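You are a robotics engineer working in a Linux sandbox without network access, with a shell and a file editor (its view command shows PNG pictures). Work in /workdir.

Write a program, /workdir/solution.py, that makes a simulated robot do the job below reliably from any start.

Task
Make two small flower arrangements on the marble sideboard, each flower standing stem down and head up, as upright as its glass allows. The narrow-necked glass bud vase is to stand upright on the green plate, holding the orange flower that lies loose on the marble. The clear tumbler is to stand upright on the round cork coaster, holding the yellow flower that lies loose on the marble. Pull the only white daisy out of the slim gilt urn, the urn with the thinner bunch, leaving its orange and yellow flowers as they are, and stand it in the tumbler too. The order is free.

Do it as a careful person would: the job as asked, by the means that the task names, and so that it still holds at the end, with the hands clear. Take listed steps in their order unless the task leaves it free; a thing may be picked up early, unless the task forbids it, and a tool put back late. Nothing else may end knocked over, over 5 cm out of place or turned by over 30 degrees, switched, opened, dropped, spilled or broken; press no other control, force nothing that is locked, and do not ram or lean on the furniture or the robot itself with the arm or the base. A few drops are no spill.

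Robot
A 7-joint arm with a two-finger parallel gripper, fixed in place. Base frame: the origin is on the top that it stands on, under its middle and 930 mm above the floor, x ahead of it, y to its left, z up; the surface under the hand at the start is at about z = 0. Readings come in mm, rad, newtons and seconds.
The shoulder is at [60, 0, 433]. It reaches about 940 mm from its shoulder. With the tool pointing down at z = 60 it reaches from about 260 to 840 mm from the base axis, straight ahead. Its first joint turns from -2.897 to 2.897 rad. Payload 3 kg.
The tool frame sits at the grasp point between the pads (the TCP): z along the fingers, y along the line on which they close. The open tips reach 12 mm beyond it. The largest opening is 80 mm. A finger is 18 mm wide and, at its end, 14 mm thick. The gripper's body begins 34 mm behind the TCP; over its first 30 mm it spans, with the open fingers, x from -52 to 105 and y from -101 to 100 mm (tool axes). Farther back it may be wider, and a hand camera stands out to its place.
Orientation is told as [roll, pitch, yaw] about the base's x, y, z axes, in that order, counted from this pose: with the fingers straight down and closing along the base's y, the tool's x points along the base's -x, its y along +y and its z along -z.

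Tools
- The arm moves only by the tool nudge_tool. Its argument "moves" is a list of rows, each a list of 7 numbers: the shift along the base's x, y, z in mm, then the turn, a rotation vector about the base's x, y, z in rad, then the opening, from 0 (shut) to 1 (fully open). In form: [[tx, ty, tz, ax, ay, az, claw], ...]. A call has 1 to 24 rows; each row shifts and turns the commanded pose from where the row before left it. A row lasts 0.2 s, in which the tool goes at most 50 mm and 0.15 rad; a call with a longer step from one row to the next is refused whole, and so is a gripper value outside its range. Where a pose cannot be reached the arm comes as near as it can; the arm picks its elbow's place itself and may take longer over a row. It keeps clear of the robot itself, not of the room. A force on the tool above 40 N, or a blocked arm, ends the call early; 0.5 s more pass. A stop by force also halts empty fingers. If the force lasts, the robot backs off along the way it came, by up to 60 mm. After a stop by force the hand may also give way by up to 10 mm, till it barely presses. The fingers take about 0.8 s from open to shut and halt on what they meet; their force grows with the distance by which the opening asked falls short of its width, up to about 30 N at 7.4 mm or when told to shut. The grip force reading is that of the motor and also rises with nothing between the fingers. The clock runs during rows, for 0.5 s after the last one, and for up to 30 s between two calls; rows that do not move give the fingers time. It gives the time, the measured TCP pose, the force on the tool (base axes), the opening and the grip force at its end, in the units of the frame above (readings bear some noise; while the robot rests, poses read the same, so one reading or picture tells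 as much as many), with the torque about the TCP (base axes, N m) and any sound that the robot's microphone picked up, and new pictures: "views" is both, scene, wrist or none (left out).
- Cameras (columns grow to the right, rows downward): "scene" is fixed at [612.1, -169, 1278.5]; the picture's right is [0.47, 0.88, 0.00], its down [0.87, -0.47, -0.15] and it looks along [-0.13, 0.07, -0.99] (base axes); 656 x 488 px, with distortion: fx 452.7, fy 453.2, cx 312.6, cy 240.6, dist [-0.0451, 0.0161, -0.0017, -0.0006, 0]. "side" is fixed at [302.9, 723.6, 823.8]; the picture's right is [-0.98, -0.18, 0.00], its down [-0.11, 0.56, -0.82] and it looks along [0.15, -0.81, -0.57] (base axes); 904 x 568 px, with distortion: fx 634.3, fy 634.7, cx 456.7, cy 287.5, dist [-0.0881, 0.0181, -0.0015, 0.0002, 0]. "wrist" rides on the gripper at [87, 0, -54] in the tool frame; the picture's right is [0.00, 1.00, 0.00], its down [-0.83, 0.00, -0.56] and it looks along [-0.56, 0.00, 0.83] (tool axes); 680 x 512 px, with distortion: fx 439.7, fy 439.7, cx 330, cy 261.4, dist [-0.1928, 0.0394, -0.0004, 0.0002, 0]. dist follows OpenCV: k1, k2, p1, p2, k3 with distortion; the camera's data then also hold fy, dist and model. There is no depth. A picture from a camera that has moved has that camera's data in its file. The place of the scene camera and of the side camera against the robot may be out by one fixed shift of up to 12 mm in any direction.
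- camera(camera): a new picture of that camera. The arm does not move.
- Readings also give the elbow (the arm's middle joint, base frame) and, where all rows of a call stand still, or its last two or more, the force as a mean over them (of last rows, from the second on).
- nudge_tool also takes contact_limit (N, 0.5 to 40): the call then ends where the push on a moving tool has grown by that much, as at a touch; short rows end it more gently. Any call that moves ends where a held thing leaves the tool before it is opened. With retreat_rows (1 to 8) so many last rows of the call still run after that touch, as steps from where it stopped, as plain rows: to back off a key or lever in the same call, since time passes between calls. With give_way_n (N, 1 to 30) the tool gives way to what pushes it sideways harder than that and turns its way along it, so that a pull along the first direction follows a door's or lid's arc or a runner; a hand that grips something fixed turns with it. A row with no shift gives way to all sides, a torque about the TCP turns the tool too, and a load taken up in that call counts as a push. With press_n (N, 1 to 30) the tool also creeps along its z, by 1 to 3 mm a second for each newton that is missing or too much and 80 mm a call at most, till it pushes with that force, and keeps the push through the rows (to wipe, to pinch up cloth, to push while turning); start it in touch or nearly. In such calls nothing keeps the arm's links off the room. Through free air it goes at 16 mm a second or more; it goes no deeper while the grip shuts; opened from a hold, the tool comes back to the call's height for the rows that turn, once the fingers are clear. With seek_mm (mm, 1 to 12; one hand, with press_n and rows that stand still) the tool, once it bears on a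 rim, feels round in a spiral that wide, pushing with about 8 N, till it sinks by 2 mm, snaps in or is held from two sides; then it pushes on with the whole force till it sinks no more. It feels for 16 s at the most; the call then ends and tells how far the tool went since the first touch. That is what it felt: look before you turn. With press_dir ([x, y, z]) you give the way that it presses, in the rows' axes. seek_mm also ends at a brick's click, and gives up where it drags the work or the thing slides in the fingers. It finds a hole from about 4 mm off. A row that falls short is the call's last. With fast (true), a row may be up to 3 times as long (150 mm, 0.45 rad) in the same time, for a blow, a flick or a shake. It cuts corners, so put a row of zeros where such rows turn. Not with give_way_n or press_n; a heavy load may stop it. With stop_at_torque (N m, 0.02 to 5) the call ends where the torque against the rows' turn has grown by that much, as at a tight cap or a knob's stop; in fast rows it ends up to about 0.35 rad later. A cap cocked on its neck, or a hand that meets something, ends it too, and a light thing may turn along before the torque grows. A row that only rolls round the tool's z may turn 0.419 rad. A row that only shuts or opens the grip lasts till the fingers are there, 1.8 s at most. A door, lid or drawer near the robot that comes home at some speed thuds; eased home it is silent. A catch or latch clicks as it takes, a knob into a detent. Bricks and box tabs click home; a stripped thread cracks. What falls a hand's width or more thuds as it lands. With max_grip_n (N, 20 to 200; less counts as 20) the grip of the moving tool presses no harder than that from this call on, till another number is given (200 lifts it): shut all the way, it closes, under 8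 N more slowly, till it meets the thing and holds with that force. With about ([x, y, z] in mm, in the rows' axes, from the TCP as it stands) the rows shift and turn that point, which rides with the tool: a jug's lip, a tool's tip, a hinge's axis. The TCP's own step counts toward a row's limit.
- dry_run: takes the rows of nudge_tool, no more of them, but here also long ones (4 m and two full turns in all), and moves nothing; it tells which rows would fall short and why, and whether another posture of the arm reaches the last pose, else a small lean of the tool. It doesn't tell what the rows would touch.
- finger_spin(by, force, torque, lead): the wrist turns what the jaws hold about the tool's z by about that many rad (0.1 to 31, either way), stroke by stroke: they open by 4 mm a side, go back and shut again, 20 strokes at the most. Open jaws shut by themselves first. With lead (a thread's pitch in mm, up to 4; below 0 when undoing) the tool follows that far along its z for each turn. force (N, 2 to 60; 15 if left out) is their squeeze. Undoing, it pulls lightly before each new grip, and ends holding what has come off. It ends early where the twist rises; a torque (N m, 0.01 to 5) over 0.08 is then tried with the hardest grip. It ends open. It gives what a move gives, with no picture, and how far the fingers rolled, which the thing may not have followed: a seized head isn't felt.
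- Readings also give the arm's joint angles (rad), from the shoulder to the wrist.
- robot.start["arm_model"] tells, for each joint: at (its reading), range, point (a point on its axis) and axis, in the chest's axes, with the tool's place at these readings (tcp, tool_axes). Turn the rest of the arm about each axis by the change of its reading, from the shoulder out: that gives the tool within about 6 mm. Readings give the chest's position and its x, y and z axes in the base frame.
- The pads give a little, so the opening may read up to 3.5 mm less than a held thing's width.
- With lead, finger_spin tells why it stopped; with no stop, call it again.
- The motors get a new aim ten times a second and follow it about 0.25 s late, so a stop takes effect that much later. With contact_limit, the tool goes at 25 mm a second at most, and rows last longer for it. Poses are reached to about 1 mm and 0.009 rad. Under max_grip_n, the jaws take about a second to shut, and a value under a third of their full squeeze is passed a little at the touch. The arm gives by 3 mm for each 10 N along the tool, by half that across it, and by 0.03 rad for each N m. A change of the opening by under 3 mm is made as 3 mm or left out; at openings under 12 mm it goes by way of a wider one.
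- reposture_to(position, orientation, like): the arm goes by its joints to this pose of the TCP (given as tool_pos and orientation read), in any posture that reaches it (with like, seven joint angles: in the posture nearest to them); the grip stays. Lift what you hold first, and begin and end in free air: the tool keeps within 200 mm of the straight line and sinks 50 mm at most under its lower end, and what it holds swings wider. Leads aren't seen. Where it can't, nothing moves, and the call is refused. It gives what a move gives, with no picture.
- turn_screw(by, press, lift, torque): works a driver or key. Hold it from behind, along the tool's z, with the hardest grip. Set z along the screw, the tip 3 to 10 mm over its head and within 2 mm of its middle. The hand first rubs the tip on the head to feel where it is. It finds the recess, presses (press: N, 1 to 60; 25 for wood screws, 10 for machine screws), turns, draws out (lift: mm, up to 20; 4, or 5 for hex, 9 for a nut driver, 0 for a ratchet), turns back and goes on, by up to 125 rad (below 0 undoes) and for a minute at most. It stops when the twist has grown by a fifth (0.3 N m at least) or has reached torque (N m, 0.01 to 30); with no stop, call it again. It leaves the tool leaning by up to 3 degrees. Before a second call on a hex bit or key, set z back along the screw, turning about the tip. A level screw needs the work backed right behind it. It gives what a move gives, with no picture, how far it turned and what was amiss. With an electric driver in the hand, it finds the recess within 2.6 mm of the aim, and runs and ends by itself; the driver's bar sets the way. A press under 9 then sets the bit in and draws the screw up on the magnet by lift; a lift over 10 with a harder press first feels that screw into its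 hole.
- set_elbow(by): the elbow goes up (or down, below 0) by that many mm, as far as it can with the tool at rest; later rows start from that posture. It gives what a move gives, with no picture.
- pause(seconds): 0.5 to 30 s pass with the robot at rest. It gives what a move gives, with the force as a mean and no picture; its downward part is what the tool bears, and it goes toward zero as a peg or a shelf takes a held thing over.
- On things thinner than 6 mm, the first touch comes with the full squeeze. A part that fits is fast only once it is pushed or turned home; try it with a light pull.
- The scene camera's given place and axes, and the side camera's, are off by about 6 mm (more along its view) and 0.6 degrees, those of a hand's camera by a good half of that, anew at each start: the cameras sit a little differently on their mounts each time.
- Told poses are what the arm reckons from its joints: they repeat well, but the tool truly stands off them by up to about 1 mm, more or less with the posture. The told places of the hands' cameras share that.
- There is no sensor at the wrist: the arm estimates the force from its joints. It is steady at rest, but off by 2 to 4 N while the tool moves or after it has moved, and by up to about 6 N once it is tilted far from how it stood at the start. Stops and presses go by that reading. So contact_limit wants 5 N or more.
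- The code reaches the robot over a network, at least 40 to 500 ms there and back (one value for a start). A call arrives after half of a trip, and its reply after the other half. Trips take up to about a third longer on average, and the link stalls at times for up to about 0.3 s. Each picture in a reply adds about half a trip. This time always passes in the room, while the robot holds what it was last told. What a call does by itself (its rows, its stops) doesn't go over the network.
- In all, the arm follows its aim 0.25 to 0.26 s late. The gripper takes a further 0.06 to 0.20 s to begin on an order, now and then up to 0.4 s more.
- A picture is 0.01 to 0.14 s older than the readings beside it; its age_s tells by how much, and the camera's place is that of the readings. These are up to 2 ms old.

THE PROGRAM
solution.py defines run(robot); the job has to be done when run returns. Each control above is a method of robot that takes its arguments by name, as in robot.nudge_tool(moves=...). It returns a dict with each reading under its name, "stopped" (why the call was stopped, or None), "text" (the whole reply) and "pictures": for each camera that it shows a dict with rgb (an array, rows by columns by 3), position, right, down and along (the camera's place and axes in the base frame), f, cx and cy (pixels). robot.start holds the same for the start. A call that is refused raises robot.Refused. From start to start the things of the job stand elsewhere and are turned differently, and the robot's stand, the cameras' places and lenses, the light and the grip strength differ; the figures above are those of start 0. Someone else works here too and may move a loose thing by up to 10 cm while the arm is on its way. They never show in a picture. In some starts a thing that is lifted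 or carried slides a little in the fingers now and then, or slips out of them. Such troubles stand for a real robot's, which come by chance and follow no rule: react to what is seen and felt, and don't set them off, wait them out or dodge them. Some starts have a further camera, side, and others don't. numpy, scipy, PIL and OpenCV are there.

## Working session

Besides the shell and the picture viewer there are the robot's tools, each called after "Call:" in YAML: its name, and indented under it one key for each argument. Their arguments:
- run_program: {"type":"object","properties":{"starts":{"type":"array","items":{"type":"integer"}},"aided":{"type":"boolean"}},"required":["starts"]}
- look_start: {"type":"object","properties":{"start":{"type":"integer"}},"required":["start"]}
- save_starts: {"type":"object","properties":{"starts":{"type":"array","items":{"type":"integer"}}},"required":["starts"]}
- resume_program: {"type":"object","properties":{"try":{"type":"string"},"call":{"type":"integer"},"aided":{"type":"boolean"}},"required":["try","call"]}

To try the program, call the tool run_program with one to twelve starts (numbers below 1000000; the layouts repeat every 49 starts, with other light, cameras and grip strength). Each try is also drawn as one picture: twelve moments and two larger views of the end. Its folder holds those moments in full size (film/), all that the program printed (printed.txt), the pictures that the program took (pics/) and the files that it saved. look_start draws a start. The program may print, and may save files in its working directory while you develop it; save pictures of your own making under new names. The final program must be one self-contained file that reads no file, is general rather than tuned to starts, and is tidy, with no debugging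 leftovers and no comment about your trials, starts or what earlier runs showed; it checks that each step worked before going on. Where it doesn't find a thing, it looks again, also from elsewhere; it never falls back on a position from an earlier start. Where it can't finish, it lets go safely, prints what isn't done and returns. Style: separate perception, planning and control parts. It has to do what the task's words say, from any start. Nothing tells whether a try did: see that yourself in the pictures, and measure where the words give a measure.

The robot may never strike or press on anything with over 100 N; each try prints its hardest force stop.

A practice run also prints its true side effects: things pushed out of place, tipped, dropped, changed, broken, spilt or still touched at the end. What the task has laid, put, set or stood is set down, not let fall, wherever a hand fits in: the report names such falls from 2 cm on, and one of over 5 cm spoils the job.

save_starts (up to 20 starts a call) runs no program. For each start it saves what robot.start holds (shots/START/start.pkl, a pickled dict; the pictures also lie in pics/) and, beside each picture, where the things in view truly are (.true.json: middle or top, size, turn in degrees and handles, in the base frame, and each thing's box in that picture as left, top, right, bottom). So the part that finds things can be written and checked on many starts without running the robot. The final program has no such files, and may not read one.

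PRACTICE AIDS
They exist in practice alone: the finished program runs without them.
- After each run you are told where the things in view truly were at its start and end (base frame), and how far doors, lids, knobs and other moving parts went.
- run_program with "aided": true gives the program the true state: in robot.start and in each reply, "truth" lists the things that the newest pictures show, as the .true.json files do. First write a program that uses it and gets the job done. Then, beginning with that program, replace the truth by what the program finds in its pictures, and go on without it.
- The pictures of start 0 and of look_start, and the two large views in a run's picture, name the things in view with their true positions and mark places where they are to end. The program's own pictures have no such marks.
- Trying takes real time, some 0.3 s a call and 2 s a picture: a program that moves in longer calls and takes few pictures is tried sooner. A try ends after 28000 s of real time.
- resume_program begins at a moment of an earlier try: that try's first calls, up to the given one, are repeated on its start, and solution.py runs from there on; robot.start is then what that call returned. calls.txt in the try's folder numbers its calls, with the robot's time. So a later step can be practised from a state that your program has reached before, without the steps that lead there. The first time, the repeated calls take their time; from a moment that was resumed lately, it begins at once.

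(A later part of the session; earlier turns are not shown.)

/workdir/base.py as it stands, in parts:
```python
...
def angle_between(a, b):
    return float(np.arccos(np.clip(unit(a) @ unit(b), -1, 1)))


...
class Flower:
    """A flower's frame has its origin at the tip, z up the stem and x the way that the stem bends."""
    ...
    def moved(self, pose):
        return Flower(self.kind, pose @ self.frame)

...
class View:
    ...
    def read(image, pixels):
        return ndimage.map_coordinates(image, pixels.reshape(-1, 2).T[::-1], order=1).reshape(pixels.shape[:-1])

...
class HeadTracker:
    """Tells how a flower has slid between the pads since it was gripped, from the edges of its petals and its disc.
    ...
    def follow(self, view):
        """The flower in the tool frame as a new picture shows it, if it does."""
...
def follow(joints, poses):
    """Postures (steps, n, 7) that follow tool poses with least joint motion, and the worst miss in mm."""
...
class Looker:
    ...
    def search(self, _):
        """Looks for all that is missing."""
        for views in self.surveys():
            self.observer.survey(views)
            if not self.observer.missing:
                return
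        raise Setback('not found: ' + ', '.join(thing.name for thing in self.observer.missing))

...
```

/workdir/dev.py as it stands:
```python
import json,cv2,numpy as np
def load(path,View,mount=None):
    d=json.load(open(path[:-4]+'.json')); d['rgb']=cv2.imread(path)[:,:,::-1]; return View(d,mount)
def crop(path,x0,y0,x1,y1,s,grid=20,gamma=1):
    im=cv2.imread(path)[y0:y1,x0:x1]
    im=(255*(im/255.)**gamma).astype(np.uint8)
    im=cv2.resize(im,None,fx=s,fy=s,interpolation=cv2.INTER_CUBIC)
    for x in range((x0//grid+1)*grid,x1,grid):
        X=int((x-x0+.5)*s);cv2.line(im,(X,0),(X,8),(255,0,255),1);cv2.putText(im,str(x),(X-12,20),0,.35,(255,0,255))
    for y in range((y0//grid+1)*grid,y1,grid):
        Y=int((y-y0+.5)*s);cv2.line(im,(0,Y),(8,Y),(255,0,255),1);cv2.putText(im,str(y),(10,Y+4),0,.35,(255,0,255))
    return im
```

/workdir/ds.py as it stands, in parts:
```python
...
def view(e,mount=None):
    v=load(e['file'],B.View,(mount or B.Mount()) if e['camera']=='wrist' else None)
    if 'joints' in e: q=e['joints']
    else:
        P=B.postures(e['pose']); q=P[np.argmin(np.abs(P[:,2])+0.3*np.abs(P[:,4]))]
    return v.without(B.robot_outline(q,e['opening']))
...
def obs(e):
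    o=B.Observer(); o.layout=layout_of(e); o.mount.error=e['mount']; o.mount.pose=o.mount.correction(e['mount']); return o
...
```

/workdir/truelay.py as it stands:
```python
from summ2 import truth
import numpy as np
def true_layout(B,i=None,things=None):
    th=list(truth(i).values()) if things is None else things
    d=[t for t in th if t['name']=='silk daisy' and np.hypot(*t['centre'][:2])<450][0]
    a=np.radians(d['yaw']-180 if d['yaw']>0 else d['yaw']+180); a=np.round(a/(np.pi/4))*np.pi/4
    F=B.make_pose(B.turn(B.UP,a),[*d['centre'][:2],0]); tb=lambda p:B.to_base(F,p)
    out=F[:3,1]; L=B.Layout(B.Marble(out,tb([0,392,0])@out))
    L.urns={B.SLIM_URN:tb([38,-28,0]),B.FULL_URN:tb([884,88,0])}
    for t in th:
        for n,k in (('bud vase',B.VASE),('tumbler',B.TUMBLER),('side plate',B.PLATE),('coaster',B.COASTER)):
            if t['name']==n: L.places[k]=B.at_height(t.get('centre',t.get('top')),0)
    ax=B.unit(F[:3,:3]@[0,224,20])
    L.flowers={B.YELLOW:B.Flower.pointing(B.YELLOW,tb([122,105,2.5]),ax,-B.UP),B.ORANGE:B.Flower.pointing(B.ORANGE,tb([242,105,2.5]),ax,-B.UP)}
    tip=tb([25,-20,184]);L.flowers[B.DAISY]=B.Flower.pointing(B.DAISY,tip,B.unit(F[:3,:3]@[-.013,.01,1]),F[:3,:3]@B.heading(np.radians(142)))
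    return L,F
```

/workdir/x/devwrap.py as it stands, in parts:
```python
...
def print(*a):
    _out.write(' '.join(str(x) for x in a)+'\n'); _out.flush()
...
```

```bash
cd /workdir && grep -l "HeadTracker" t*.py e*.py; cat lg.py; for f in $(grep -l "HeadTracker" t*.py | tail -2); do echo "## $f"; cat $f; done
```

```text
t23.py
t24.py
t7.py
import pickle,glob,json,numpy as np,cv2,os
def read(run):
    """log entries of a run with their picture files"""
    log=pickle.load(open(f'{run}/log.pkl','rb'))
    files=[f for f in sorted(glob.glob(f'{run}/pics/*.png'),key=lambda f:int(os.path.basename(f).split('_')[0])) if not os.path.basename(f).startswith('000')]
    assert len(files)>=len(log),(run,len(files),len(log))
    for e,f in zip(log,files):
        e['file']=f; assert e['camera'] in f
    return log
def pick(run,*labels):
    L=read(run); return [e for l in labels for e in L if e['label']==l]
if __name__=='__main__':
    import sys
    from mont import mont
    out,cols,scale=sys.argv[1],int(sys.argv[2]),float(sys.argv[3]); runs=[a for a in sys.argv[4:] if a.startswith('runs/')]; labels=[a for a in sys.argv[4:] if not a.startswith('runs/')]
    es=[e for r in runs for e in pick(r,*labels)]
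    mont([e['file'] for e in es],cols,out,scale,[e['file'].split('/')[1][4:]+' '+e['label'] for e in es])
## t24.py
from ds import *
import sys
D=[]
for r in sorted(glob.glob('runs/02[4-7]_start*')+glob.glob('runs/03[145]_start*')):
    try: log=lg.read(r)
    except Exception as x: continue
    ks=[k for k,e in enumerate(log) if e['held']=='white daisy']
    if not ks: continue
    k0=ks[0]; seq=[]
    for k in ks[1:7]:
        if log[k]['flower'] is None or (seq and k-seq[-1]>1): break
        seq.append(k)
    if not seq: continue
    f=B.Flower(B.DAISY,log[seq[0]]['flower']); e=log[seq[-1]]; t=[t for t in e['things'] if t['name']=='silk daisy']
    if abs(np.degrees(B.angle_between(f.moved(e['pose']).axis,B.UP))-t[0]['tilt'])<1.5: continue
    m=obs(log[k0]).mount
    D.append((r,view(log[k0],m),log[k0]['pose'],f,[(log[k],view(log[k],m)) for k in seq if 'follow' in log[k]['label']]))
def test(name):
    E=[];M=[]
    for r,v0,pose,f0,seq in D:
        T=B.HeadTracker(v0,pose,f0)
        for e,v in seq:
            old=T.slide.copy(); f,q=T.follow(v); t=[t for t in e['things'] if t['name']=='silk daisy']
            if (old!=T.slide).any(): E.append(np.degrees(B.angle_between(f.moved(e['pose']).axis,B.UP))-t[0]['tilt']); M.append(q)
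    E=np.array(E); print(name,len(E),'rms',np.sqrt((E**2).mean()).round(2),'mean',E.mean().round(2),'>2.5:',(abs(E)>2.5).sum(),'max',abs(E).max().round(1),'m',np.round(np.percentile(M,[0,50]),2).tolist(),flush=True)
def edge_of(sig,eps):
    def f(view,kind):
        light=B.blurred(np.log(view.rgb[:,:,2]+0.05),sig)
        slope=cv2.Scharr(light,-1,1,0,scale=1/32)+1j*cv2.Scharr(light,-1,0,1,scale=1/32)
        e=slope**2/(np.abs(slope)**2+eps**2); return np.dstack([e.real,e.imag]).astype(np.float32)
    return f
for sig,eps in ((1.0,0.015),(1.6,0.01),(1.6,0.02),(2.2,0.008)):
  B.edge_field=edge_of(sig,eps)
  for lx in (4.0,2.0,1.0):
    B.HeadTracker.LIKELY=np.array([lx,0.3,0.12,0.005,0.03]); test(f'{sig} {eps} {lx}')
## t7.py
from ds import *
import sys
np.set_printoptions(precision=1)
def edge_of(ch):
    def f(view):
        light=B.blurred(np.log(ch(view.rgb)+0.05),1.0)
        slope=cv2.Scharr(light,-1,1,0,scale=1/32)+1j*cv2.Scharr(light,-1,0,1,scale=1/32)
        e=slope**2/(np.abs(slope)**2+0.015**2); return np.dstack([e.real,e.imag]).astype(np.float32)
    return f
D=[]
for r in sorted(glob.glob('runs/024_start*'))+['runs/022_start1','runs/022_start2']:
    log=lg.read(r); ks=[k for k,e in enumerate(log) if e['held']=='white daisy']
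    k0=ks[0]; seq=[]
    for k in ks[1:12]:
        if log[k]['flower'] is None or (seq and k-seq[-1]>1): break
        seq.append(k)
    D.append((r,view(log[k0],obs(log[k0]).mount),log[k0]['pose'],B.Flower(B.DAISY,log[seq[0]]['flower']),[(log[k],view(log[k],obs(log[k0]).mount)) for k in seq if 'follow' in log[k]['label']]))
def truth(e,f):
    t=[t for t in e['things'] if t['name']=='silk daisy'][0]; return round(B._deg(f.moved(e['pose']))-t['tilt'],1) if 0 else round(np.degrees(B.angle_between(f.moved(e['pose']).axis,B.UP))-t['tilt'],1)
def test(name,make):
    print('==',name)
    for r,v0,pose,held,seq in D:
        T=make(v0,pose,held); S=[];E=[];M=[]
        for e,v in seq:
            f,m=T.follow(v); S.append(T.slide[[0,2]]*[1,57.3]); E.append(truth(e,f)); M.append(m)
        S=np.array(S); print(r[-8:],'x',S[:,0],'turn',S[:,1],'err',np.array(E),'m %.2f'%min(M))
if __name__=='__main__':
    B.HeadTracker.LIKELY=np.array([4.0,0.25,0.12,0.005,0.03])
    B.edge_field=edge_of(lambda c:c[:,:,2]); test('blue z.25',B.HeadTracker)
```

```bash
cd /workdir && cat > t33.py <<'E'
import sys,glob,re,numpy as np
for kind in ('white daisy','yellow flower','orange flower'):
  print('==',kind); allE=[]
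  for d in sorted(sum([glob.glob(f'runs/{r}_*') for r in sys.argv[1:]],[])):
    cur=None;E=[];S=None
    for l in open(d+'/dev.txt'):
        if not l.startswith(' '):
            if not l.startswith('Setback'): cur=l.startswith('insert_flower '+kind)
        m=re.search(r'track \[(.*?)\] (\S+) tilt (\S+) true tilt (\d+) off \[(.*?)\]',l)
        if cur and m:
            E.append(float(m[3])-float(m[4])); S=m[1]; off=m[5]
    if E:
        allE+=E[2:]
        if max(map(abs,E[2:] or [0]))>2.6: print(d[5:],np.round(E,0).astype(int),'| last',S,'|',off)
  print('rms',np.sqrt(np.mean(np.square(allE))).round(2),'mean',np.mean(allE).round(2),len(allE))
E
python3 t33.py 035 036 037 040
```

```text
== white daisy
035_start11 [0 0 3 3 2 2 2 2 3 4] | last  -1.4   0.1 -15.7  -0.7   1.8 | 40.2  9.7  9.3
037_start32 [0 0 3 3 3 3 2 2 2 1] | last   0.3   0.1 -13.9   1.3   4.7 | 36.7  7.7  7. 
037_start33 [-3  0  0  0 -1  4 -2 -2 -2 -2 -7  2 -1 -4] | last  -1.7   0.1 -26.6   0.4  -5.7 | 18.5 27.4  5.1
040_start45 [ 6  6  6  0 -1 -1  3  1 -4 -4  6  6  6  2 -6 -4 -6 -5 -5 -5] | last   3.2   0.2 -21.5  -0.4  -3.8 | 18.1 23.4  7.3
rms 1.72 mean 0.17 248
== yellow flower
036_start14 [ 0  0 -1  1  1  1  0 -1 -3  3  3  3  3  3  2  0  0  0  0  0  0  0] | last -3.8 -0.1 -2.6 -0.  -0.8 | 0.1 0.5 1.4
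rms 0.7 mean 0.1 222
== orange flower
rms 0.53 mean -0.05 205
```

```bash
cd /workdir && cat > t34.py <<'E'
from ds import *
import sys,time
D=[]
for r in sorted(glob.glob('runs/02[4-7]_start*')+glob.glob('runs/03[14567]_start*')+glob.glob('runs/04*_start*')):
    try: log=lg.read(r)
    except Exception as x: continue
    ks=[k for k,e in enumerate(log) if str(e.get('held'))=='white daisy']
    if not ks: continue
    k0=ks[0]; seq=[]
    for k in ks[1:]:
        if log[k]['flower'] is None or (seq and k-seq[-1]>1): break
        seq.append(k)
    if not seq: continue
    f=B.Flower(B.DAISY,log[seq[0]]['flower'])
    def tr(e): 
        t=[t for t in e['things'] if t['name']=='silk daisy']; return t[0] if t else None
    fl=[k for k in seq if 'follow' in log[k]['label'] and tr(log[k])][:10]
    if not fl or max(abs(np.degrees(B.angle_between(f.moved(log[k]['pose']).axis,B.UP))-tr(log[k])['tilt']) for k in fl)<3: continue
    m=obs(log[k0]).mount
    D.append((r,view(log[k0],m),log[k0]['pose'],f,[(log[k],view(log[k],m),tr(log[k])) for k in fl]))
print(len(D),[d[0][5:] for d in D])
def test(name,likely,verbose=False):
    E=[]
    for r,v0,pose,f0,seq in D:
        T=B.HeadTracker(v0,pose,f0); T.likely=np.array(likely); L=[]
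        for e,v,t in seq:
            f=T.follow(v)
            if f is None: L.append(99); continue
            g=f.moved(e['pose']); tilt=np.degrees(B.angle_between(g.axis,B.UP))
            if 20<t['tilt']<160: L.append(tilt-t['tilt'])
        E+=L
        if verbose: print(r[5:],np.round(L).astype(int),T.slide*[1,1,57,57,100])
    E=np.array(E); print(name,likely,len(E),'rms',np.sqrt((E**2).mean()).round(2),'mean',E.mean().round(2),'>2.5:',(abs(E)>2.5).sum(),'max',abs(E).max().round(1),flush=True)
if __name__=='__main__':
  test('now',[1.6,0.3,0.12,0.005,0.03],True)
  test('w1',[1.6,0.3,0.12,0.005,0.01])
  test('w1',[1.6,0.3,0.2,0.005,0.01])
  test('w1',[3.0,0.3,0.2,0.005,0.01],True)
E
time python3 t34.py
```

```text
22 ['024_start1', '027_start8', '031_start14', '031_start9', '034_start22', '034_start34', '034_start7', '035_start1', '035_start11', '035_start12', '035_start2', '035_start9', '036_start18', '036_start25', '037_start30', '037_start32', '037_start33', '037_start37', '040_start14', '040_start21', '040_start25', '040_start45']
024_start1 [3] [ 0.   0.  -9.6 -0.3 -3.9]
027_start8 [0] [-1.1  0.  -7.   0.3  0.9]
031_start14 [ 0  1 -2 -2] [  1.    0.  -12.    0.9  -4.6]
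031_start9 [-1] [-1.  -0.3 -3.1 -0.3 -5. ]
034_start22 [1 2 3 3 3 3 2 1 2] [ -1.3   0.2 -19.4   0.8  -1.3]
034_start34 [2 2 1 1 2] [-0.9  0.2 -7.3  0.2 -4. ]
034_start7 [1 1 1 1 1] [-2.1  0.1 -4.7 -0.5  0.3]
035_start1 [1 2 2 2 2 1 1 1 2] [  0.9   0.2 -12.4  -0.1  -5.3]
035_start11 [0 3 3 2 2 2 3 2 4] [ -1.2  -0.1 -15.7  -0.7  -4. ]
035_start12 [1 1 1] [ -4.9  -0.2 -14.3  -0.4   6. ]
035_start2 [-1  2  1  1  1  1] [-0.4  0.2 -6.7 -0.1 -1.3]
035_start9 [ 0 -1 -1  0  0] [-1.9  0.1 -5.4  0.2  0. ]
036_start18 [1 2 2 2 2 1 2] [ -0.8  -0.  -11.4   0.4  -6.5]
036_start25 [0 1 2 2 1 1] [  0.3   0.2 -10.4   0.3  -5.7]
037_start30 [0 0 0 0 0] [-1.1 -0.  -5.9  0.4  4.8]
037_start32 [0 3 3 3 3 2 2 2 1] [  0.3   0.1 -13.8   1.3   4.7]
037_start33 [ 0  0  0 -1  4 -2 -2 -2 -2] [ -0.4   0.2 -23.3   0.8  -6.6]
037_start37 [0 0 0 0 0 0] [-0.8  0.2 -2.9  0.2 -1. ]
040_start14 [2 2 2 2 1] [-0.3  0.2 -6.8 -0.   4. ]
040_start21 [-1 -1 -2 -2 -1 -1] [ 0.1 -0.  -4.6  0.2 -3.1]
040_start25 [0 1 1 1 1 1] [-0.3  0.  -9.3  0.6 -2. ]
040_start45 [ 6  6  0 -1 -1  3  1 -4 -4] [  3.6   0.  -15.7   0.1   0.6]
now [1.6, 0.3, 0.12, 0.005, 0.03] 126 rms 1.89 mean 0.97 >2.5: 19 max 5.9
w1 [1.6, 0.3, 0.12, 0.005, 0.01] 126 rms 10.28 mean 2.95 >2.5: 41 max 99.0
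w1 [1.6, 0.3, 0.2, 0.005, 0.01] 126 rms 17.8 mean 4.49 >2.5: 41 max 99.0
024_start1 [3] [-0.2  0.  -9.8 -0.5 -0.8]
027_start8 [1] [-1.1 -0.  -7.   0.3  0.6]
031_start14 [ 1  2 -1 -1] [  0.2   0.  -12.8   0.9  -2.7]
031_start9 [-1] [-1.4  0.1 -3.3 -0.1  1.2]
034_start22 [1 2 4 4 3 2 3 2 2] [ -1.2  -0.  -19.5   0.9  -0.3]
034_start34 [3 2 2 2 2] [-1.   0.2 -7.5  0.2 -2.5]
034_start7 [1 1 1 1 1] [-2.2  0.1 -4.7 -0.6  0. ]
035_start1 [2 4 4 4 4 4 4 4 4] [ -1.    0.2 -14.5   0.1  -1.8]
035_start11 [0 3 3 2 3 2 3 2 3] [ -1.4   0.  -15.5  -0.8   1. ]
035_start12 [-1 -1 -1] [ -2.6   0.1 -11.9   0.   -0.9]
035_start2 [0 2 2 2 2 1] [-0.6  0.1 -7.  -0.2 -0.7]
035_start9 [1 0 0 0 0] [-2.3  0.2 -5.8 -0.3 -0.9]
036_start18 [1 2 2 2 2 2 2] [ -1.2   0.3 -11.5   0.5  -3.4]
036_start25 [1 3 3 3 2 2] [ -0.9   0.2 -11.5   0.   -1.9]
037_start30 [-1  0  0  0  0] [-0.5 -0.1 -5.5  0.3  2.9]
037_start32 [0 3 3 3 3 9 2 2 1] [  0.6  -0.  -13.7   1.3   1.8]
037_start33 [ 3 15 15 14 35 28 28 28 27] [ -9.4  -0.6 -52.9  -3.  -27.1]
037_start37 [0 0 0 0 0 0] [-1.   0.4 -3.2 -0.   1.1]
040_start14 [7 7 7 7 6] [ -4.9  -0.2 -11.6  -0.2  -1.7]
040_start21 [-1 -1 -1 -1 -1  0] [-0.5 -0.  -5.5 -0.6  0.2]
040_start25 [1 1 1 1 1 1] [-0.3 -0.1 -9.6  0.4 -0.3]
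040_start45 [ 8  8 -3 -1 -1  3 -5 -4 -4] [  3.5   0.  -15.8   0.1  -0.1]
w1 [3.0, 0.3, 0.2, 0.005, 0.01] 126 rms 6.88 mean 3.07 >2.5: 48 max 34.6
real	2m49.630s
user	2m31.883s
sys	0m20.324s
```

```bash
cd /workdir && cat src/30_arm.py src/32_room.py src/34_search.py
```

```text
# =============================================================================
# Planning: the arm's kinematics
# =============================================================================

SHOULDER = np.array([60.0, 0.0, 433.0])
UPPER_ARM, ELBOW_OFFSET, FOREARM, WRIST_OFFSET, HAND_LENGTH = 316.0, 82.5, 384.0, 88.0, 207.0
JOINT_LOW = np.array([-2.862, -1.727, -2.862, 0.105, -2.862, -0.575, -3.647])
JOINT_HIGH = np.array([2.862, 1.727, 2.862, 3.036, 2.862, 3.124, 2.076])
QUARTER = np.array([[1.0, 0, 0], [0, 0, -1], [0, 1, 0]])
LINK_TWIST = [np.eye(3), QUARTER.T, QUARTER, QUARTER, QUARTER.T, QUARTER, QUARTER]
LINK_SHIFT = np.array([SHOULDER, [0, 0, 0], [0, -UPPER_ARM, 0], [ELBOW_OFFSET, 0, 0],
                       [-ELBOW_OFFSET, FOREARM, 0], [0, 0, 0], [WRIST_OFFSET, -HAND_LENGTH, 0]])
JOINT_SIGN = np.array([1, 1, 1, -1, 1, -1, 1.0])
JOINT_ZERO = np.array([0, 0, 0, 0, 0, np.pi, np.pi])


def about_z(angles):
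    out = np.zeros(np.shape(angles) + (3, 3))
    out[..., 0, 0] = out[..., 1, 1] = np.cos(angles)
    out[..., 1, 0] = np.sin(angles)
    out[..., 0, 1] = -out[..., 1, 0]
    out[..., 2, 2] = 1
    return out


def link_frames(joints):
    """Axes (n, 7, 3, 3) and origins (n, 7, 3) of the links; the last link is the tool."""
    spins = about_z(np.atleast_2d(joints) * JOINT_SIGN + JOINT_ZERO)
    axes, origins = np.empty_like(spins), np.empty(spins.shape[:3])
    frame, origin = np.eye(3), np.zeros(3)
    for k in range(7):
        origin = origin + frame @ LINK_SHIFT[k]
        frame = frame @ LINK_TWIST[k] @ spins[:, k]
        axes[:, k], origins[:, k] = frame, origin
    return axes, origins


def tool_pose(joints):
    axes, origins = link_frames(joints)
    return make_pose(axes[0, 6], origins[0, 6])


def joint_margin(joints):
    return np.minimum(joints - JOINT_LOW, JOINT_HIGH - joints).min(axis=-1)


def elbow_angle(span):
    """The fourth joint's angle that puts the wrist so far from the shoulder, and whether there is one."""
    upper, fore = np.hypot(UPPER_ARM, ELBOW_OFFSET), np.hypot(FOREARM, ELBOW_OFFSET)
    cos_bend = (span ** 2 - upper ** 2 - fore ** 2) / (2 * upper * fore)
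    straight = np.arctan2(ELBOW_OFFSET, UPPER_ARM) + np.arctan2(ELBOW_OFFSET, FOREARM)
    return straight + np.arccos(np.clip(cos_bend, -1, 1)), np.abs(cos_bend) < 1


def greatest_bend(pose):
    """The fourth joint's greatest angle at a tool pose: the less, the more stretched the arm."""
    x, y, z = to_local(pose, SHOULDER)
    return float(elbow_angle(np.hypot(np.hypot(x, y) - WRIST_OFFSET, z + HAND_LENGTH))[0])


def postures(pose, margin=0.1, step=0.12):
    """Joint angles (n, 7) that reach a tool pose, sampled over the last joint's range."""
    q7 = np.tile(np.arange(JOINT_LOW[6] + margin, JOINT_HIGH[6] - margin, step), 2)
    branch = np.repeat([1.0, -1.0], len(q7) // 2)
    frame6 = pose[:3, :3] @ about_z(-q7 - np.pi) @ QUARTER.T
    back = SHOULDER - (pose[:3, 3] - frame6 @ LINK_SHIFT[6])
    q4, within_reach = elbow_angle(np.linalg.norm(back, axis=1))
    vx = UPPER_ARM * np.sin(q4) + ELBOW_OFFSET * (1 - np.cos(q4))
    vy = -UPPER_ARM * np.cos(q4) - ELBOW_OFFSET * np.sin(q4) - FOREARM
    local = np.einsum('nij,ni->nj', frame6, back)
    sin5 = local[:, 2] / vx
    q5 = np.arctan2(sin5, branch * np.sqrt(np.maximum(1 - sin5 ** 2, 0)))
    spin6 = np.arctan2(vy, vx * np.cos(q5)) - np.arctan2(local[:, 1], local[:, 0])
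    q6 = wrap(np.pi - spin6 - 1.3) + 1.3
    frame3 = frame6 @ about_z(-spin6) @ QUARTER.T @ about_z(-q5) @ QUARTER @ about_z(q4) @ QUARTER.T
    q1 = np.arctan2(frame3[:, 1, 2], frame3[:, 0, 2])
    q2 = np.arccos(np.clip(frame3[:, 2, 2], -1, 1))
    q3 = np.arctan2(frame3[:, 2, 1], -frame3[:, 2, 0])
    exists = within_reach & (np.abs(sin5) < 1)
    forward = np.column_stack([q1, q2, q3, q4, q5, q6, q7])[exists]
    backward = np.column_stack([wrap(q1 + np.pi), -q2, wrap(q3 + np.pi), q4, q5, q6, q7])[exists]
    found = np.vstack([forward, backward])
    return found[joint_margin(found) > margin]


def jacobians(axes, origins):
    """How the tool moves (in m) and turns for each joint: (n, 6, 7)."""
    spin = axes[:, :, :, 2] * JOINT_SIGN[:, None]
    move = np.cross(spin, origins[:, 6:7] - origins) / 1000
    return np.concatenate([move, spin], axis=2).transpose(0, 2, 1)


def follow(joints, poses):
    """Postures (steps, n, 7) that follow tool poses with least joint motion, and the worst miss in mm."""
    joints = np.atleast_2d(joints).copy()
    track, worst = [], np.zeros(len(joints))
    for pose in poses:
        for attempt in range(4):
            axes, origins = link_frames(joints)
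            twist = 0.5 * np.cross(axes[:, 6].transpose(0, 2, 1), pose[:3, :3].T).sum(1)
            error = np.hstack([(pose[:3, 3] - origins[:, 6]) / 1000, twist])
            miss = np.linalg.norm(error * [1000, 1000, 1000, 200, 200, 200], axis=1)
            if attempt == 3 or miss.max() < 0.3:
                break
            jac = jacobians(axes, origins)
            gain = np.linalg.solve(jac @ jac.transpose(0, 2, 1) + 2e-4 * np.eye(6), error[:, :, None])
            joints = joints + np.clip((jac.transpose(0, 2, 1) @ gain)[:, :, 0], -0.3, 0.3)
        worst = np.maximum(worst, miss)
        track.append(joints)
    return np.array(track), worst


# =============================================================================
# Planning: clearance
# =============================================================================

# Balls that cover the arm: link, centre in the link's frame, radius.
ARM_BALLS = np.array([
    (0, 0, -65, 0, 66), (1, 0, 0, 65, 66), (1, 0, -60, 30, 66), (1, 0, -130, 0, 64), (1, 0, -190, 0, 62),
    (2, 0, 0, -80, 62), (2, 35, 25, -40, 62), (2, 82, 55, 0, 64),
    (3, 0, 0, 55, 64), (3, -40, 45, 25, 62), (3, -82, 100, 0, 62),
    (4, 0, 0, -235, 62), (4, 0, 30, -190, 56), (4, 0, 65, -145, 44), (4, 0, 85, -100, 38), (4, 0, 88, -55, 40),
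    (4, 0, 80, 0, 58), (4, 0, 35, 0, 54),
    (5, 0, 0, 5, 54), (5, 45, 12, 0, 54), (5, 88, 38, 0, 52), (5, 88, -15, 0, 50)], float)
ARM_LINKS = ARM_BALLS[:, 0].astype(int)
TRUNK_BALLS, LIMB_BALLS, WRIST_BALLS = slice(0, 5), slice(0, 16), slice(13, None)

# Balls that cover the gripper's body and its camera, in the tool frame.
PALM_BALLS = np.array(
    [(0, y, -52, 21) for y in np.linspace(-84, 84, 7)] + [(0, y, -84, 28) for y in np.linspace(-78, 78, 5)]
    + [(-36, 0, -60, 27), (92, 0, -65, 22), (56, 0, -82, 13), (0, 0, -135, 48), (0, -62, -128, 32), (0, 75, -112, 22)])
FULL_OPENING = 80.0
PAD_MIDDLE, TIP_REACH = 3.0, 12.0   # how far beyond the TCP the middles and the ends of the pads lie
NO_LOAD = np.zeros((0, 4))

# The robot's own stand, foot and camera pole.
STAND_MIDDLE, STAND_HALF = np.array([-22.0, 42.0, 0.0]), np.array([175.0, 175.0, 102.0])
POLE_AT, POLE_RADIUS = np.array([-150.0, 170.0]), 30.0
FOOT_BALLS = np.array([(25, 0, 150, 115), (60, 0, 240, 70), (60, 0, 310, 68), (60, 0, 380, 66)], float)
CEILING = 1120.0


class Hand:
    """The gripper at some opening, with what it holds, as balls in the tool frame."""

    def __init__(self, opening=FULL_OPENING, load=NO_LOAD, near_top=False):
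        half = opening / 2
        fingers = [(0, side * (half + 7), 3, 11.5) for side in (1, -1)]
        fingers += [(0, side * (half + 15), -18, 15) for side in (1, -1)]
        self.balls = np.vstack([PALM_BALLS, fingers, load])
        self.top_slack = np.zeros(len(self.balls))
        self.top_slack[len(PALM_BALLS):] = 25.0 if near_top else 0.0


class Room:
    """What the arm must keep off: rings about upright axes, rods, the marble and the wall."""

    def __init__(self, rings=(), rods=(), wall=None):
        self.rings = np.array(rings, np.float32).reshape(-1, 7)   # x, y, inner, outer, low, high, rounding
        self.rods = np.array(rods, np.float32).reshape(-1, 7)     # one end, other end, radius
        self.wall = wall                                          # normal into the room, offset

    def distance(self, points):
        """From points to the nearest thing that stands on the marble or behind it."""
        points = np.asarray(points, np.float32)
        x, y, z = (points[..., k, None] for k in range(3))
        nearest = CEILING - points[..., 2]
        if self.wall is not None:
            nearest = np.minimum(nearest, points @ self.wall[0] - self.wall[1])
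        if len(self.rings):
            cx, cy, inner, outer, low, high, rounding = self.rings.T
            out = np.sqrt((x - cx) ** 2 + (y - cy) ** 2)
            side = np.maximum(np.where(inner > 0, inner, -outer) - out, out - outer)
            over = np.maximum(low - z, z - high)
            gap = np.sqrt(np.maximum(side, 0) ** 2 + np.maximum(over, 0) ** 2) + np.minimum(np.maximum(side, over), 0)
            nearest = np.minimum(nearest, (gap - rounding).min(axis=-1))
        if len(self.rods):
            ax, ay, az, bx, by, bz, radius = self.rods.T
            x, y, z, bx, by, bz = x - ax, y - ay, z - az, bx - ax, by - ay, bz - az
            part = np.clip((x * bx + y * by + z * bz) / (bx * bx + by * by + bz * bz + 1e-6), 0, 1)
            gap = np.sqrt((x - part * bx) ** 2 + (y - part * by) ** 2 + (z - part * bz) ** 2)
            nearest = np.minimum(nearest, (gap - radius).min(axis=-1))
        return nearest


def stand_distance(points):
    beyond = np.abs(points - STAND_MIDDLE) - STAND_HALF
    box = np.linalg.norm(np.maximum(beyond, 0), axis=-1) + np.minimum(beyond.max(-1), 0)
    return np.minimum(box, np.linalg.norm(points[..., :2] - POLE_AT, axis=-1) - POLE_RADIUS)


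def ball_gap(centres, radii, other_centres, other_radii):
    """The least gap between two sets of balls, for each of n postures."""
    squared = ((centres ** 2).sum(-1)[:, :, None] + (other_centres ** 2).sum(-1)[:, None, :]
               - 2 * centres @ other_centres.transpose(0, 2, 1))
    return (np.sqrt(np.maximum(squared, 0)) - radii[:, None] - other_radii).min(axis=(1, 2))


def hand_clearance(centres, room, hand):
    free = np.minimum(np.minimum(room.distance(centres), stand_distance(centres)), centres[..., 2] + hand.top_slack)
    return (free - hand.balls[:, 3]).min(axis=-1)


def ball_centres(joints, hand):
    """Where the balls of the arm and those of the hand are, for each posture."""
    axes, origins = link_frames(joints)
    arm = origins[:, ARM_LINKS] + np.einsum('nkij,kj->nki', axes[:, ARM_LINKS], ARM_BALLS[:, 1:4])
    return arm, origins[:, 6:7] + hand.balls[:, :3] @ axes[:, 6].transpose(0, 2, 1)


def clearance(joints, room, hand):
    """The free space in mm round the arm and round the hand, for each posture."""
    arm, tool = ball_centres(joints, hand)
    radii, foot = ARM_BALLS[:, 4], FOOT_BALLS[None, :, :3]
    arm_free = (np.minimum(np.minimum(room.distance(arm), stand_distance(arm)), arm[..., 2]) - radii).min(axis=1)
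    arm_free = np.minimum.reduce([
        arm_free, ball_gap(arm[:, WRIST_BALLS], radii[WRIST_BALLS], arm[:, TRUNK_BALLS], radii[TRUNK_BALLS]),
        ball_gap(arm[:, WRIST_BALLS], radii[WRIST_BALLS], foot, FOOT_BALLS[:, 3])])
    hand_free = np.minimum.reduce([
        hand_clearance(tool, room, hand), ball_gap(tool, hand.balls[:, 3], foot, FOOT_BALLS[:, 3]),
        ball_gap(tool, hand.balls[:, 3], arm[:, LIMB_BALLS], radii[LIMB_BALLS] - 12)])
    return arm_free, hand_free


def robot_outline(joints, opening):
    """Convex bodies that cover what a camera may see of the robot."""
    fingers = [(0, side * (opening / 2 + out), z, radius) for side in (1, -1)
               for out, z, radius in ((6, 5, 12), (7, -5, 13), (14, -16, 15), (22, -27, 16))]
    hand = Hand(opening)
    hand.balls = np.vstack([PALM_BALLS, fingers])
    arm, tool = ball_centres(joints, hand)
    balls = np.vstack([np.column_stack([arm[0], ARM_BALLS[:, 4] + 8]), np.column_stack([tool[0], hand.balls[:, 3]]), FOOT_BALLS])
    stand = STAND_MIDDLE + (STAND_HALF + 8) * [(x, y, z) for x in np.linspace(-1, 1, 5) for y in np.linspace(-1, 1, 5) for z in (0, 1)]
    return [ball_points(ball[:3], ball[3]) for ball in balls] + [stand]


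def urn_outlines(layout):
    return [np.vstack([ball_points(centre, rounding) for z in (low, high) for centre in circle_points(place + UP * z, outer, 16)])
            for urn, place in layout.urns.items() for _, outer, low, high, rounding in urn.rings]


def room_of(layout, without=()):
    """The obstacles of a layout, but for the named things."""
    rings, rods = [], []
    for thing, place in [*layout.urns.items(), *layout.places.items()]:
        if thing not in without:
            rings += [(place[0], place[1], inner, outer, low + place[2], high + place[2], rounding)
                      for inner, outer, low, high, rounding in thing.rings]
    for kind, flower in layout.flowers.items():
        if kind not in without:
            stands = layout.holder_of(flower) in SUPPORT
            low, knee, leaves, head = flower.at([TUMBLER.height * stands, kind.knee, kind.length - LEAF_DEPTH + 8, kind.length])
            rods += [(*low, *knee, STEM_RADIUS), (*knee, *head, STEM_RADIUS), (*leaves, *head, 14.0),
                     (*head, *head, HEAD_RADIUS + (3 if stands else -5))]
    marble = layout.marble
    sconce = (marble.along * (layout.urns[SLIM_URN] @ marble.along + SCONCE_AT[0])
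              + marble.outward * (marble.back + SCONCE_AT[1]))
    return Room(rings + [(*sconce[:2], *SCONCE_RING)], rods, (marble.outward, marble.back + MIRROR_FRAME))


def blind_room(marble):
    """What is kept clear of till the urns are found: all but a narrow space high round the robot."""
    sconce = -420 * marble.along - 375 * marble.outward
    rings = [(0, 0, 260, 1500, 0, 450, 20), (0, 0, 490, 1500, 0, 1500, 20), (*sconce[:2], *SCONCE_RING)]
    return Room(rings, wall=(marble.outward, min(marble.back + MIRROR_FRAME + 20, -400)))


def glass_load(layout, glass, pose):
    """Balls, in the frame of a tool pose, that cover a glass and the heads of the flowers in it."""
    foot = layout.places[glass]
    if glass is VASE:
        balls = [(foot + UP * z, r) for z, r in ((55, 36), (100, 18))]
        balls += [(p, 14) for p in circle_points(foot + UP * 13, 22, 6)]
    else:
        balls = [(p, 19) for z in (18, 72) for p in circle_points(foot + UP * z, 23, 7)]
    heads = [(layout.flowers[kind].head, HEAD_RADIUS - 8) for kind in layout.kinds_in(glass)]
    return np.array([(*to_local(pose, centre), radius) for centre, radius in heads + balls])


def flower_load(held, beyond=0.0):
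    """Balls that cover a flower given in the tool frame, from some distance along its stem on."""
    stem = held.at(np.arange(beyond + 3, held.kind.hold - 10, 14.0))
    return np.vstack([np.column_stack([stem, np.full(len(stem), 3.0)]), [*held.head, HEAD_RADIUS - 8]])


# =============================================================================
# Planning: choosing a posture and a way to it
# =============================================================================

@dataclass
class Leg:
    """A straight move of the tool to a pose."""
    pose: np.ndarray
    room: Room
    hand: Hand


@dataclass
class Manoeuvre:
    """Straight moves that begin at the first leg's pose; cost tells how unwelcome it is."""
    legs: list
    cost: float = 0.0
    note: object = None
    joints: np.ndarray = None       # the posture to begin in, once chosen
    last_joints: np.ndarray = None

    @property
    def poses(self):
        return [leg.pose for leg in self.legs]


LEAST_ARM_GAP, LEAST_HAND_GAP, LEAST_JOINT_MARGIN, LEAST_BEND = 12.0, 3.0, 0.08, 0.68
GOOD_ENOUGH = 0.2
JOINT_WEIGHT = np.array([1.0, 1.0, 0.8, 0.8, 0.5, 0.5, 0.3])


def tightness(gap, wanted, least):
    """A cost that grows as a gap falls below the wanted one, and is infinite below the least."""
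    return np.where(gap < least, np.inf, (np.maximum(wanted - gap, 0) / (wanted - least)) ** 2)


def hand_cost(gap):
    return 4 * tightness(gap, 30.0, LEAST_HAND_GAP)


def stretch_cost(bend):
    return 3 * tightness(bend, 1.1, LEAST_BEND)


def posture_cost(track, room, hand):
    """The worst costs along a track (steps, n, 7): of the arm, the hand, the joints' ends and the stretch."""
    arm_gap, hand_gap = (gap.reshape(track.shape[:2]).min(0) for gap in clearance(track.reshape(-1, 7), room, hand))
    return np.array([4 * tightness(arm_gap, 55.0, LEAST_ARM_GAP), hand_cost(hand_gap),
                     3 * tightness(joint_margin(track).min(0), 0.4, LEAST_JOINT_MARGIN),
                     stretch_cost(track[..., 3].min(0))])


def rehearse(legs, joints, budget):
    """The cost of the legs from each of some postures, and the postures at their end.

    A posture is given up as soon as it costs more than its budget.
    """
    worst = posture_cost(joints[None], legs[0].room, legs[0].hand)
    last = joints.copy()
    for before, leg in zip(legs, legs[1:]):
        alive = np.flatnonzero(worst.sum(0) < budget)
        if not len(alive):
            break
        track, miss = follow(last[alive], poses_between(before.pose, leg.pose, 25.0, 0.15))
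        worst[:, alive] = np.maximum(worst[:, alive], posture_cost(track, leg.room, leg.hand))
        worst[0, alive[miss > 1.5]] = np.inf
        last[alive] = track[-1]
    return np.where(worst.sum(0) < budget, worst.sum(0), np.inf), last


def least_cost(manoeuvre):
    """A lower bound on a manoeuvre's cost, from the poses of the hand alone."""
    cost = manoeuvre.cost + float(stretch_cost(min(greatest_bend(pose) for pose in manoeuvre.poses)))
    if not np.isfinite(cost):
        return cost
    gap = min(hand_clearance(to_base(leg.pose, leg.hand.balls[:, :3]), leg.room, leg.hand) for leg in manoeuvre.legs)
    return cost + float(hand_cost(gap))


def ranked(manoeuvres, now, count=1, stay=False):
    """The cheapest manoeuvres that the arm can do, each with its posture; with stay, from the posture now.

    The search ends when no manoeuvre that is left can be markedly cheaper.
    """
    queue = [(m.cost, False, k) for k, m in enumerate(manoeuvres)]
    heapq.heapify(queue)
    best = []
    while queue:
        bound, bounded, k = heapq.heappop(queue)
        limit = best[count - 1].cost if len(best) >= count else np.inf
        if not bound < limit - GOOD_ENOUGH:
            break
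        option = manoeuvres[k]
        if not bounded:
            heapq.heappush(queue, (least_cost(option), True, k))
            continue
        joints = now[None] if stay else postures(option.legs[0].pose)
        if not len(joints):
            continue
        cost = option.cost + 0.25 * np.linalg.norm((joints - now) * JOINT_WEIGHT, axis=1)
        cost += 0 if stay else 0.1 * joints[:, 2] ** 2
        effort, last = rehearse(option.legs, joints, limit - cost)
        pick = int(np.argmin(cost + effort))
        if np.isfinite(effort[pick]):
            best.append(Manoeuvre(option.legs, (cost + effort)[pick], option.note, joints[pick], last[pick]))
            best.sort(key=lambda m: m.cost)
    return best[:count]


def cheapest(manoeuvres, now, stay=False):
    return next(iter(ranked(manoeuvres, now, 1, stay)), None)


def shunning(manoeuvres, failed):
    """Makes those manoeuvres dearer that begin near some poses from which a try has failed."""
    for manoeuvre in manoeuvres:
        for pose in failed:
            change = np.linalg.inv(pose) @ manoeuvre.legs[0].pose
            manoeuvre.cost += 2 * max(1 - norm(rotvec(change[:3, :3])) / 0.7, 0) * (norm(change[:3, 3]) < 45)
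    return manoeuvres


def best_with_sequel(options, sequel_of, fair_cost=1.0):
    """Of some ranked manoeuvres, the one that costs least together with what has to follow it, at that cost."""
    best, least = None, np.inf
    for option in options:
        if option.cost + fair_cost >= least:
            break
        sequel = sequel_of(option)
        if sequel is not None and option.cost + sequel.cost < least:
            least = option.cost + sequel.cost
            best = replace(option, cost=least)
    return best


class Transit:
    """Finds a free way between two postures, as a list of postures joined by straight joint motions.

    The way keeps three gaps: to the room, to the marble's top, and to its front edge from within.
    """

    EASE = np.array([30.0, 150.0, 100.0])   # near its ends a way may be as tight as they are

    def __init__(self, start, goal, room, hand, marble, wanted):
        self.ends, self.room, self.hand, self.marble = np.array([start, goal]), room, hand, marble
        self.wanted, self.end_gaps = np.array(wanted), self.gaps(self.ends)
        self.random = np.random.default_rng(1)

    def gaps(self, joints):
        arm_gap, hand_gap = clearance(joints, self.room, self.hand)
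        tool = ball_centres(joints, self.hand)[1]
        height = (tool[..., 2] - self.hand.balls[:, 3]).min(axis=1)
        within = self.marble.front - tool[:, -1] @ self.marble.outward if self.marble else np.full(len(joints), 1e3)
        return np.column_stack([np.minimum(arm_gap - 10, hand_gap), height, within])

    def free(self, joints):
        away = np.linalg.norm((joints[:, None] - self.ends) * JOINT_WEIGHT, axis=2)[..., None]
        needed = np.minimum(self.wanted, (self.end_gaps - 1.5 + self.EASE * away).min(axis=1))
        return (self.gaps(joints) >= needed).all(axis=1)

    def reach(self, a, b):
        """How far the straight way from a to b is free: the posture there, and whether it is b."""
        count = int(np.linalg.norm((b - a) * JOINT_WEIGHT) / 0.03) + 2
        steps = np.linspace(a, b, count)
        blocked = np.flatnonzero(~self.free(steps))
        return (b, True) if not len(blocked) else (steps[max(blocked[0] - 2, 0)], False)

    def grow(self, tree, target):
        nodes, parents = tree
        near = int(np.argmin((((np.array(nodes) - target) * JOINT_WEIGHT) ** 2).sum(1)))
        node, arrived = self.reach(nodes[near], target)
        if arrived or norm(node - nodes[near]) > 0.04:
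            nodes.append(node)
            parents.append(near)
            return node, arrived
        return None, False

    def sample(self, tree):
        if self.random.random() < 0.5:
            around = tree[0][self.random.integers(len(tree[0]))]
        else:
            around = self.ends[0] + self.random.random() * (self.ends[1] - self.ends[0])
        spread = self.random.choice([0.15, 0.3, 0.6])
        return np.clip(around + self.random.normal(size=7) * spread / JOINT_WEIGHT, JOINT_LOW + 0.15, JOINT_HIGH - 0.15)

    def shorten(self, path):
        for _ in range(60):
            if len(path) == 2:
                break
            i, j = sorted(self.random.choice(len(path) - 1, 2, replace=False))
            a = path[i] + self.random.random() * (path[i + 1] - path[i])
            b = path[j] + self.random.random() * (path[j + 1] - path[j])
            if self.reach(a, b)[1]:
                path = path[:i + 1] + [a, b] + path[j + 1:]
        short, i = [path[0]], 0
        while i < len(path) - 1:
            i = next((j for j in range(len(path) - 1, i + 1, -1) if self.reach(path[i], path[j])[1]), i + 1)
            short.append(path[i])
        return short

    def find(self, tries):
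        if self.reach(*self.ends)[1]:
            return list(self.ends)
        trees = [([end], [-1]) for end in self.ends]
        for k in range(tries):
            node, _ = self.grow(trees[k % 2], self.sample(trees[k % 2]))
            if node is not None and self.grow(trees[1 - k % 2], node)[1]:
                halves = []
                for nodes, parents in trees:
                    half, index = [], len(nodes) - 1
                    while index >= 0:
                        half.append(nodes[index])
                        index = parents[index]
                    halves.append(half)
                return self.shorten(halves[0][::-1] + halves[1][1:])
        return None


def find_way(start, goal, room, hand, marble=None):
    """A way with as wide a berth as can be had; given the marble, it keeps the hand above it if it can."""
    for wanted, tries in (((35, 175, 40), 400), ((20, 100, 20), 600), ((20, 0, -np.inf), 600), ((8, 0, -np.inf), 1500)):
        way = Transit(start, goal, room, hand, marble, wanted).find(tries)
        if way is not None:
            return way
    return None


def short_hops(way):
    """Splits a way into hops in which the tool stays near a straight line."""
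    hops = []
    for a, b in zip(way, way[1:]):
        count = int(np.ceil(max(np.abs((b - a) * JOINT_WEIGHT).max() / 0.6, 1e-6)))
        hops += list(np.linspace(a, b, count + 1)[1:])
    return hops
```

```bash
cd /workdir && cat > unused.py <<'E'
import ast,re,collections
src=open('base.py').read(); T=ast.parse(src)
names=collections.Counter(re.findall(r'[A-Za-z_]\w*',re.sub(r'(?s)""".*?"""|#[^\n]*','',src)))
print('once:',[n for n in names if names[n]==1 and any((isinstance(x,(ast.FunctionDef,ast.ClassDef)) and x.name==n) or (isinstance(x,ast.Name) and x.id==n and isinstance(x.ctx,ast.Store)) or (isinstance(x,ast.Attribute) and x.attr==n and isinstance(x.ctx,ast.Store)) or (isinstance(x,ast.alias) and x.name==n) or (isinstance(x,ast.arg) and x.arg==n) for x in ast.walk(T))])
for f in ast.walk(T):
    if isinstance(f,ast.FunctionDef):
        st={x.id for x in ast.walk(f) if isinstance(x,ast.Name) and isinstance(x.ctx,ast.Store)}|{a.arg for a in f.args.args}
        ld={x.id for x in ast.walk(f) if isinstance(x,ast.Name) and isinstance(x.ctx,ast.Load)}
        if st-ld-{'_','self'}: print(f.name,st-ld-{'_','self'})
L=[len(l) for l in src.split('\n')]; print({k:sum(l>k for l in L) for k in (100,120,125,130,135,140)},len(L))
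E
python3 unused.py
```

```text
once: ['numpy', 'shows']
trace_circle {'contrast'}
lower_flower {'kind'}
{100: 256, 120: 51, 125: 25, 130: 6, 135: 2, 140: 1} 2500
```

```bash
cd /workdir && awk 'length>120 {print FILENAME":"FNR": "$0}' src/*.py | sed 's/^src\///'
```

```text
15_things.py:168:                 if glass in self.places and level_gap(flower.tip, self.places[glass]) < 48 and flower.tip[2] < glass.height:
15_things.py:186:         return thing in self.kinds_in(GLASS_FOR[thing]) and angle_between(self.flowers[thing].axis, UP) < thing.most_lean
20_camera.py:31:     """The wrist camera's sights of a circle's centre while it stood still: told poses, and rays in the camera's frame."""
20_camera.py:172:         return within(hue, 22, 42, 10) * ramp(saturation, 0.05, 0.36) * ramp(saturation, 0.72, 0.6) * ramp(value, 0.25, 0.45)
20_camera.py:198:         return 1 - light / cv2.morphologyEx(light, cv2.MORPH_CLOSE, cv2.getStructuringElement(cv2.MORPH_ELLIPSE, (size, size)))
22_rounds.py:21:         corner = marble.outward * (marble.back - margin if side > 0 else marble.front + margin) + marble.along * (60 - margin)
22_rounds.py:30:         kernel = ramp(radii, inner / self.pitch - 0.5, inner / self.pitch + 0.5) * ramp(outer / self.pitch - radii, -0.5, 0.5)
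22_rounds.py:37:         total, share = (cv2.filter2D(part, -1, kernel, borderType=cv2.BORDER_CONSTANT) for part in (values * seen, seen))
22_rounds.py:94:         beside = [chart.gather(layer, chart.ring(radius + low * half, radius + high * half))[0] for low, high in ((-4, -2), (2, 4))]
22_rounds.py:119:             view.sample(image, centre + spokes[:, None] * (radius + offsets + shift)[:, None]) for shift in (-side, 0, side))
24_flowers.py:41:             tips, axes = np.column_stack([tips[:, :2], low]), axes * np.sqrt(1 - rise[:, None] ** 2) + UP * rise[:, None]
24_flowers.py:114:             on_stem = np.tanh(view.read(soft - blurred(stems, (2.5 * sigma + 3) / scale), stem) * (0.35 + 0.75 * sigma)) / 0.76
24_flowers.py:125:             total = total + view.trust * np.array([(on * part).mean(axis=1) for on, part in zip((on_stem, on_head, on_leaves, on_tip), seen)])
24_flowers.py:133:             out = unit((frames[:, :3] @ [*self.kind.points(self.kind.length), 1] - self.layout.urns[SLIM_URN]) * [1, 1, 0])
24_flowers.py:160:         cv2.fillConvexPoly(spot, cv2.convexHull(view.project(ball_points(flower.head, HEAD_RADIUS)).astype(np.int32)), 1)
26_held.py:14:     """The pixel at the middle of a held daisy's disc that is about at some point; even in shade it has next to no blue."""
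26_held.py:20:         if 0.65 * size < height < 1.5 * size and area > 0.55 * width * height and norm(middle - view.project(point)) < size:
26_held.py:39:         dome = pose @ make_pose(tool_axes(held.upper_axis, np.array([0, 1.0, 0])), held.at(held.kind.length - self.DOME_SUNK))
26_held.py:65:         return (view.distort(points[..., :2] / np.maximum(points[..., 2:], 1)) * view.focal + view.middle).astype(np.float32)
26_held.py:75:             scores = self.matches(view, blurred(edges, blur) - blurred(edges, 4 * blur + 4), slides, 500 if blur > 2 else 1500)
28_observer.py:44:         return [view.without([body for body in outlines if norm(body.mean(axis=0) - view.eye) < up_to]) for view in views]
28_observer.py:80:         fit = cv2.filter2D(evidence, -1, chart.ring(-chart.pitch, 0.94 * support.radius), borderType=cv2.BORDER_CONSTANT)
28_observer.py:84:         found = [(circle, view) for view in views if (circle := find_circle(view, thing, self.layout)) and is_plain(circle, thing)]
28_observer.py:97:         about = near.head if near else self.layout.floor_of(holder)[0] + UP * 180 if holder else self.layout.marble.along * 450
28_observer.py:99:         guesses = search.guesses() if holder else search.shaken(near.frame[None], 15.0, 5000) if near else search.lying_guesses()
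28_observer.py:101:         return flower if head > least + 0.1 and (stem > least or holder is SLIM_URN) else None    # a bunch hides its stems
28_observer.py:121:         stem, head = FlowerSearch([view], self.layout, flower.kind, holder, flower.head).matches(flower.frame[None], 4.0)[:2, 0]
32_room.py:120:     balls = np.vstack([np.column_stack([arm[0], ARM_BALLS[:, 4] + 8]), np.column_stack([tool[0], hand.balls[:, 3]]), FOOT_BALLS])
32_room.py:121:     stand = STAND_MIDDLE + (STAND_HALF + 8) * [(x, y, z) for x in np.linspace(-1, 1, 5) for y in np.linspace(-1, 1, 5) for z in (0, 1)]
32_room.py:126:     return [np.vstack([ball_points(centre, rounding) for z in (low, high) for centre in circle_points(place + UP * z, outer, 16)])
32_room.py:140:             low, knee, leaves, head = flower.at([TUMBLER.height * stands, kind.knee, kind.length - LEAF_DEPTH + 8, kind.length])
36_moves.py:75:     return make_pose(axes, foot + outward * (TUMBLER.radius - 1.6) + UP * (TUMBLER.height - 11) - axes[:, 2] * PAD_MIDDLE)
36_moves.py:79:     """Grips on the vase's neck or the tumbler's wall. The hand tilts so that its camera keeps looking down on the rim."""
36_moves.py:88:     """Grips on a far-off tumbler: a finger of the wide open hand hooks the near rim and tips the glass into the hand."""
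36_moves.py:106:         at_goal = min(0.15 * spin ** 2 + stretch_cost(greatest_bend(carried(grip.upright, foot, goal, spin))) for spin in SPINS)
36_moves.py:108:         options.append(Manoeuvre(legs + [Leg(shifted(grip.poses[-1], UP * 20), free_room, full_hand)], grip.cost + at_goal / 2, grip))
36_moves.py:141:             cost = 0.15 * spin ** 2 + (height - 40) / 25 + (abs(detour) + drawn) / 150 + 5 * (not layout.marble.holds(middle, 60))
36_moves.py:240:             poses = [shifted(grip, -heading(azimuth) * 35 + UP * 14), grip] + [shifted(grip, UP * lift) for lift in lifts]
36_moves.py:241:             options.append(Manoeuvre([Leg(pose, room, hand) for pose in poses], 3 * aside ** 2 + 6 * (pitch - np.radians(30))))
36_moves.py:253:     motion = shifted(turned_about(np.eye(4), turn_between(old.upper_axis, new.upper_axis), hold), new.at(new.kind.hold) - hold)
36_moves.py:309:     """Ways for the wide open hand to leave a flower; the yellow one back and down, out from under a head that might sink."""
36_moves.py:314:         return [Manoeuvre([Leg(stop, room, hand) for stop in (pose, clear, shifted(clear, UP * rise))], (130 - rise) / 60)
36_moves.py:352:                 options.append(Manoeuvre([Leg(above, room, full), Leg(down, room, full), Leg(above, room, Hand(STEM_OPENING))]))
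50_job.py:59:         plans = (cheapest(look_options(self.layout, target, distance * more, self.hand, tilts, ignore, unlike, raised), self.arm.joints)
50_job.py:104:             views.append(self.look(place + UP * (thing.height + rise), distance, tilts, [thing, SWAY, *contents], views))
50_job.py:108:                 layout.flowers.update({kind: layout.flowers[kind].moved(shifted(np.eye(4), shift)) for kind in contents})
50_job.py:372:         """The steps that would help now, the most pressing first: a method, its thing, and how often it may be tried."""
50_job.py:378:             step = (self.insert_flower, held, 3) if layout.knows(GLASS_FOR[held]) else (self.search, frozenset(missing), 1)
50_job.py:386:         steps += [(self.pick_glass, glass, 5) for glass, support in SUPPORT.items() if glass in to_take and layout.knows(support)]
50_job.py:389:         return steps + [(self.inspect, glass, 2) for glass in SUPPORT if layout.knows(glass) and glass not in self.inspected]
50_job.py:392:         return next(((method, thing) for method, thing, most in self.wanted_steps() if self.tries[method, thing] < most), None)
```

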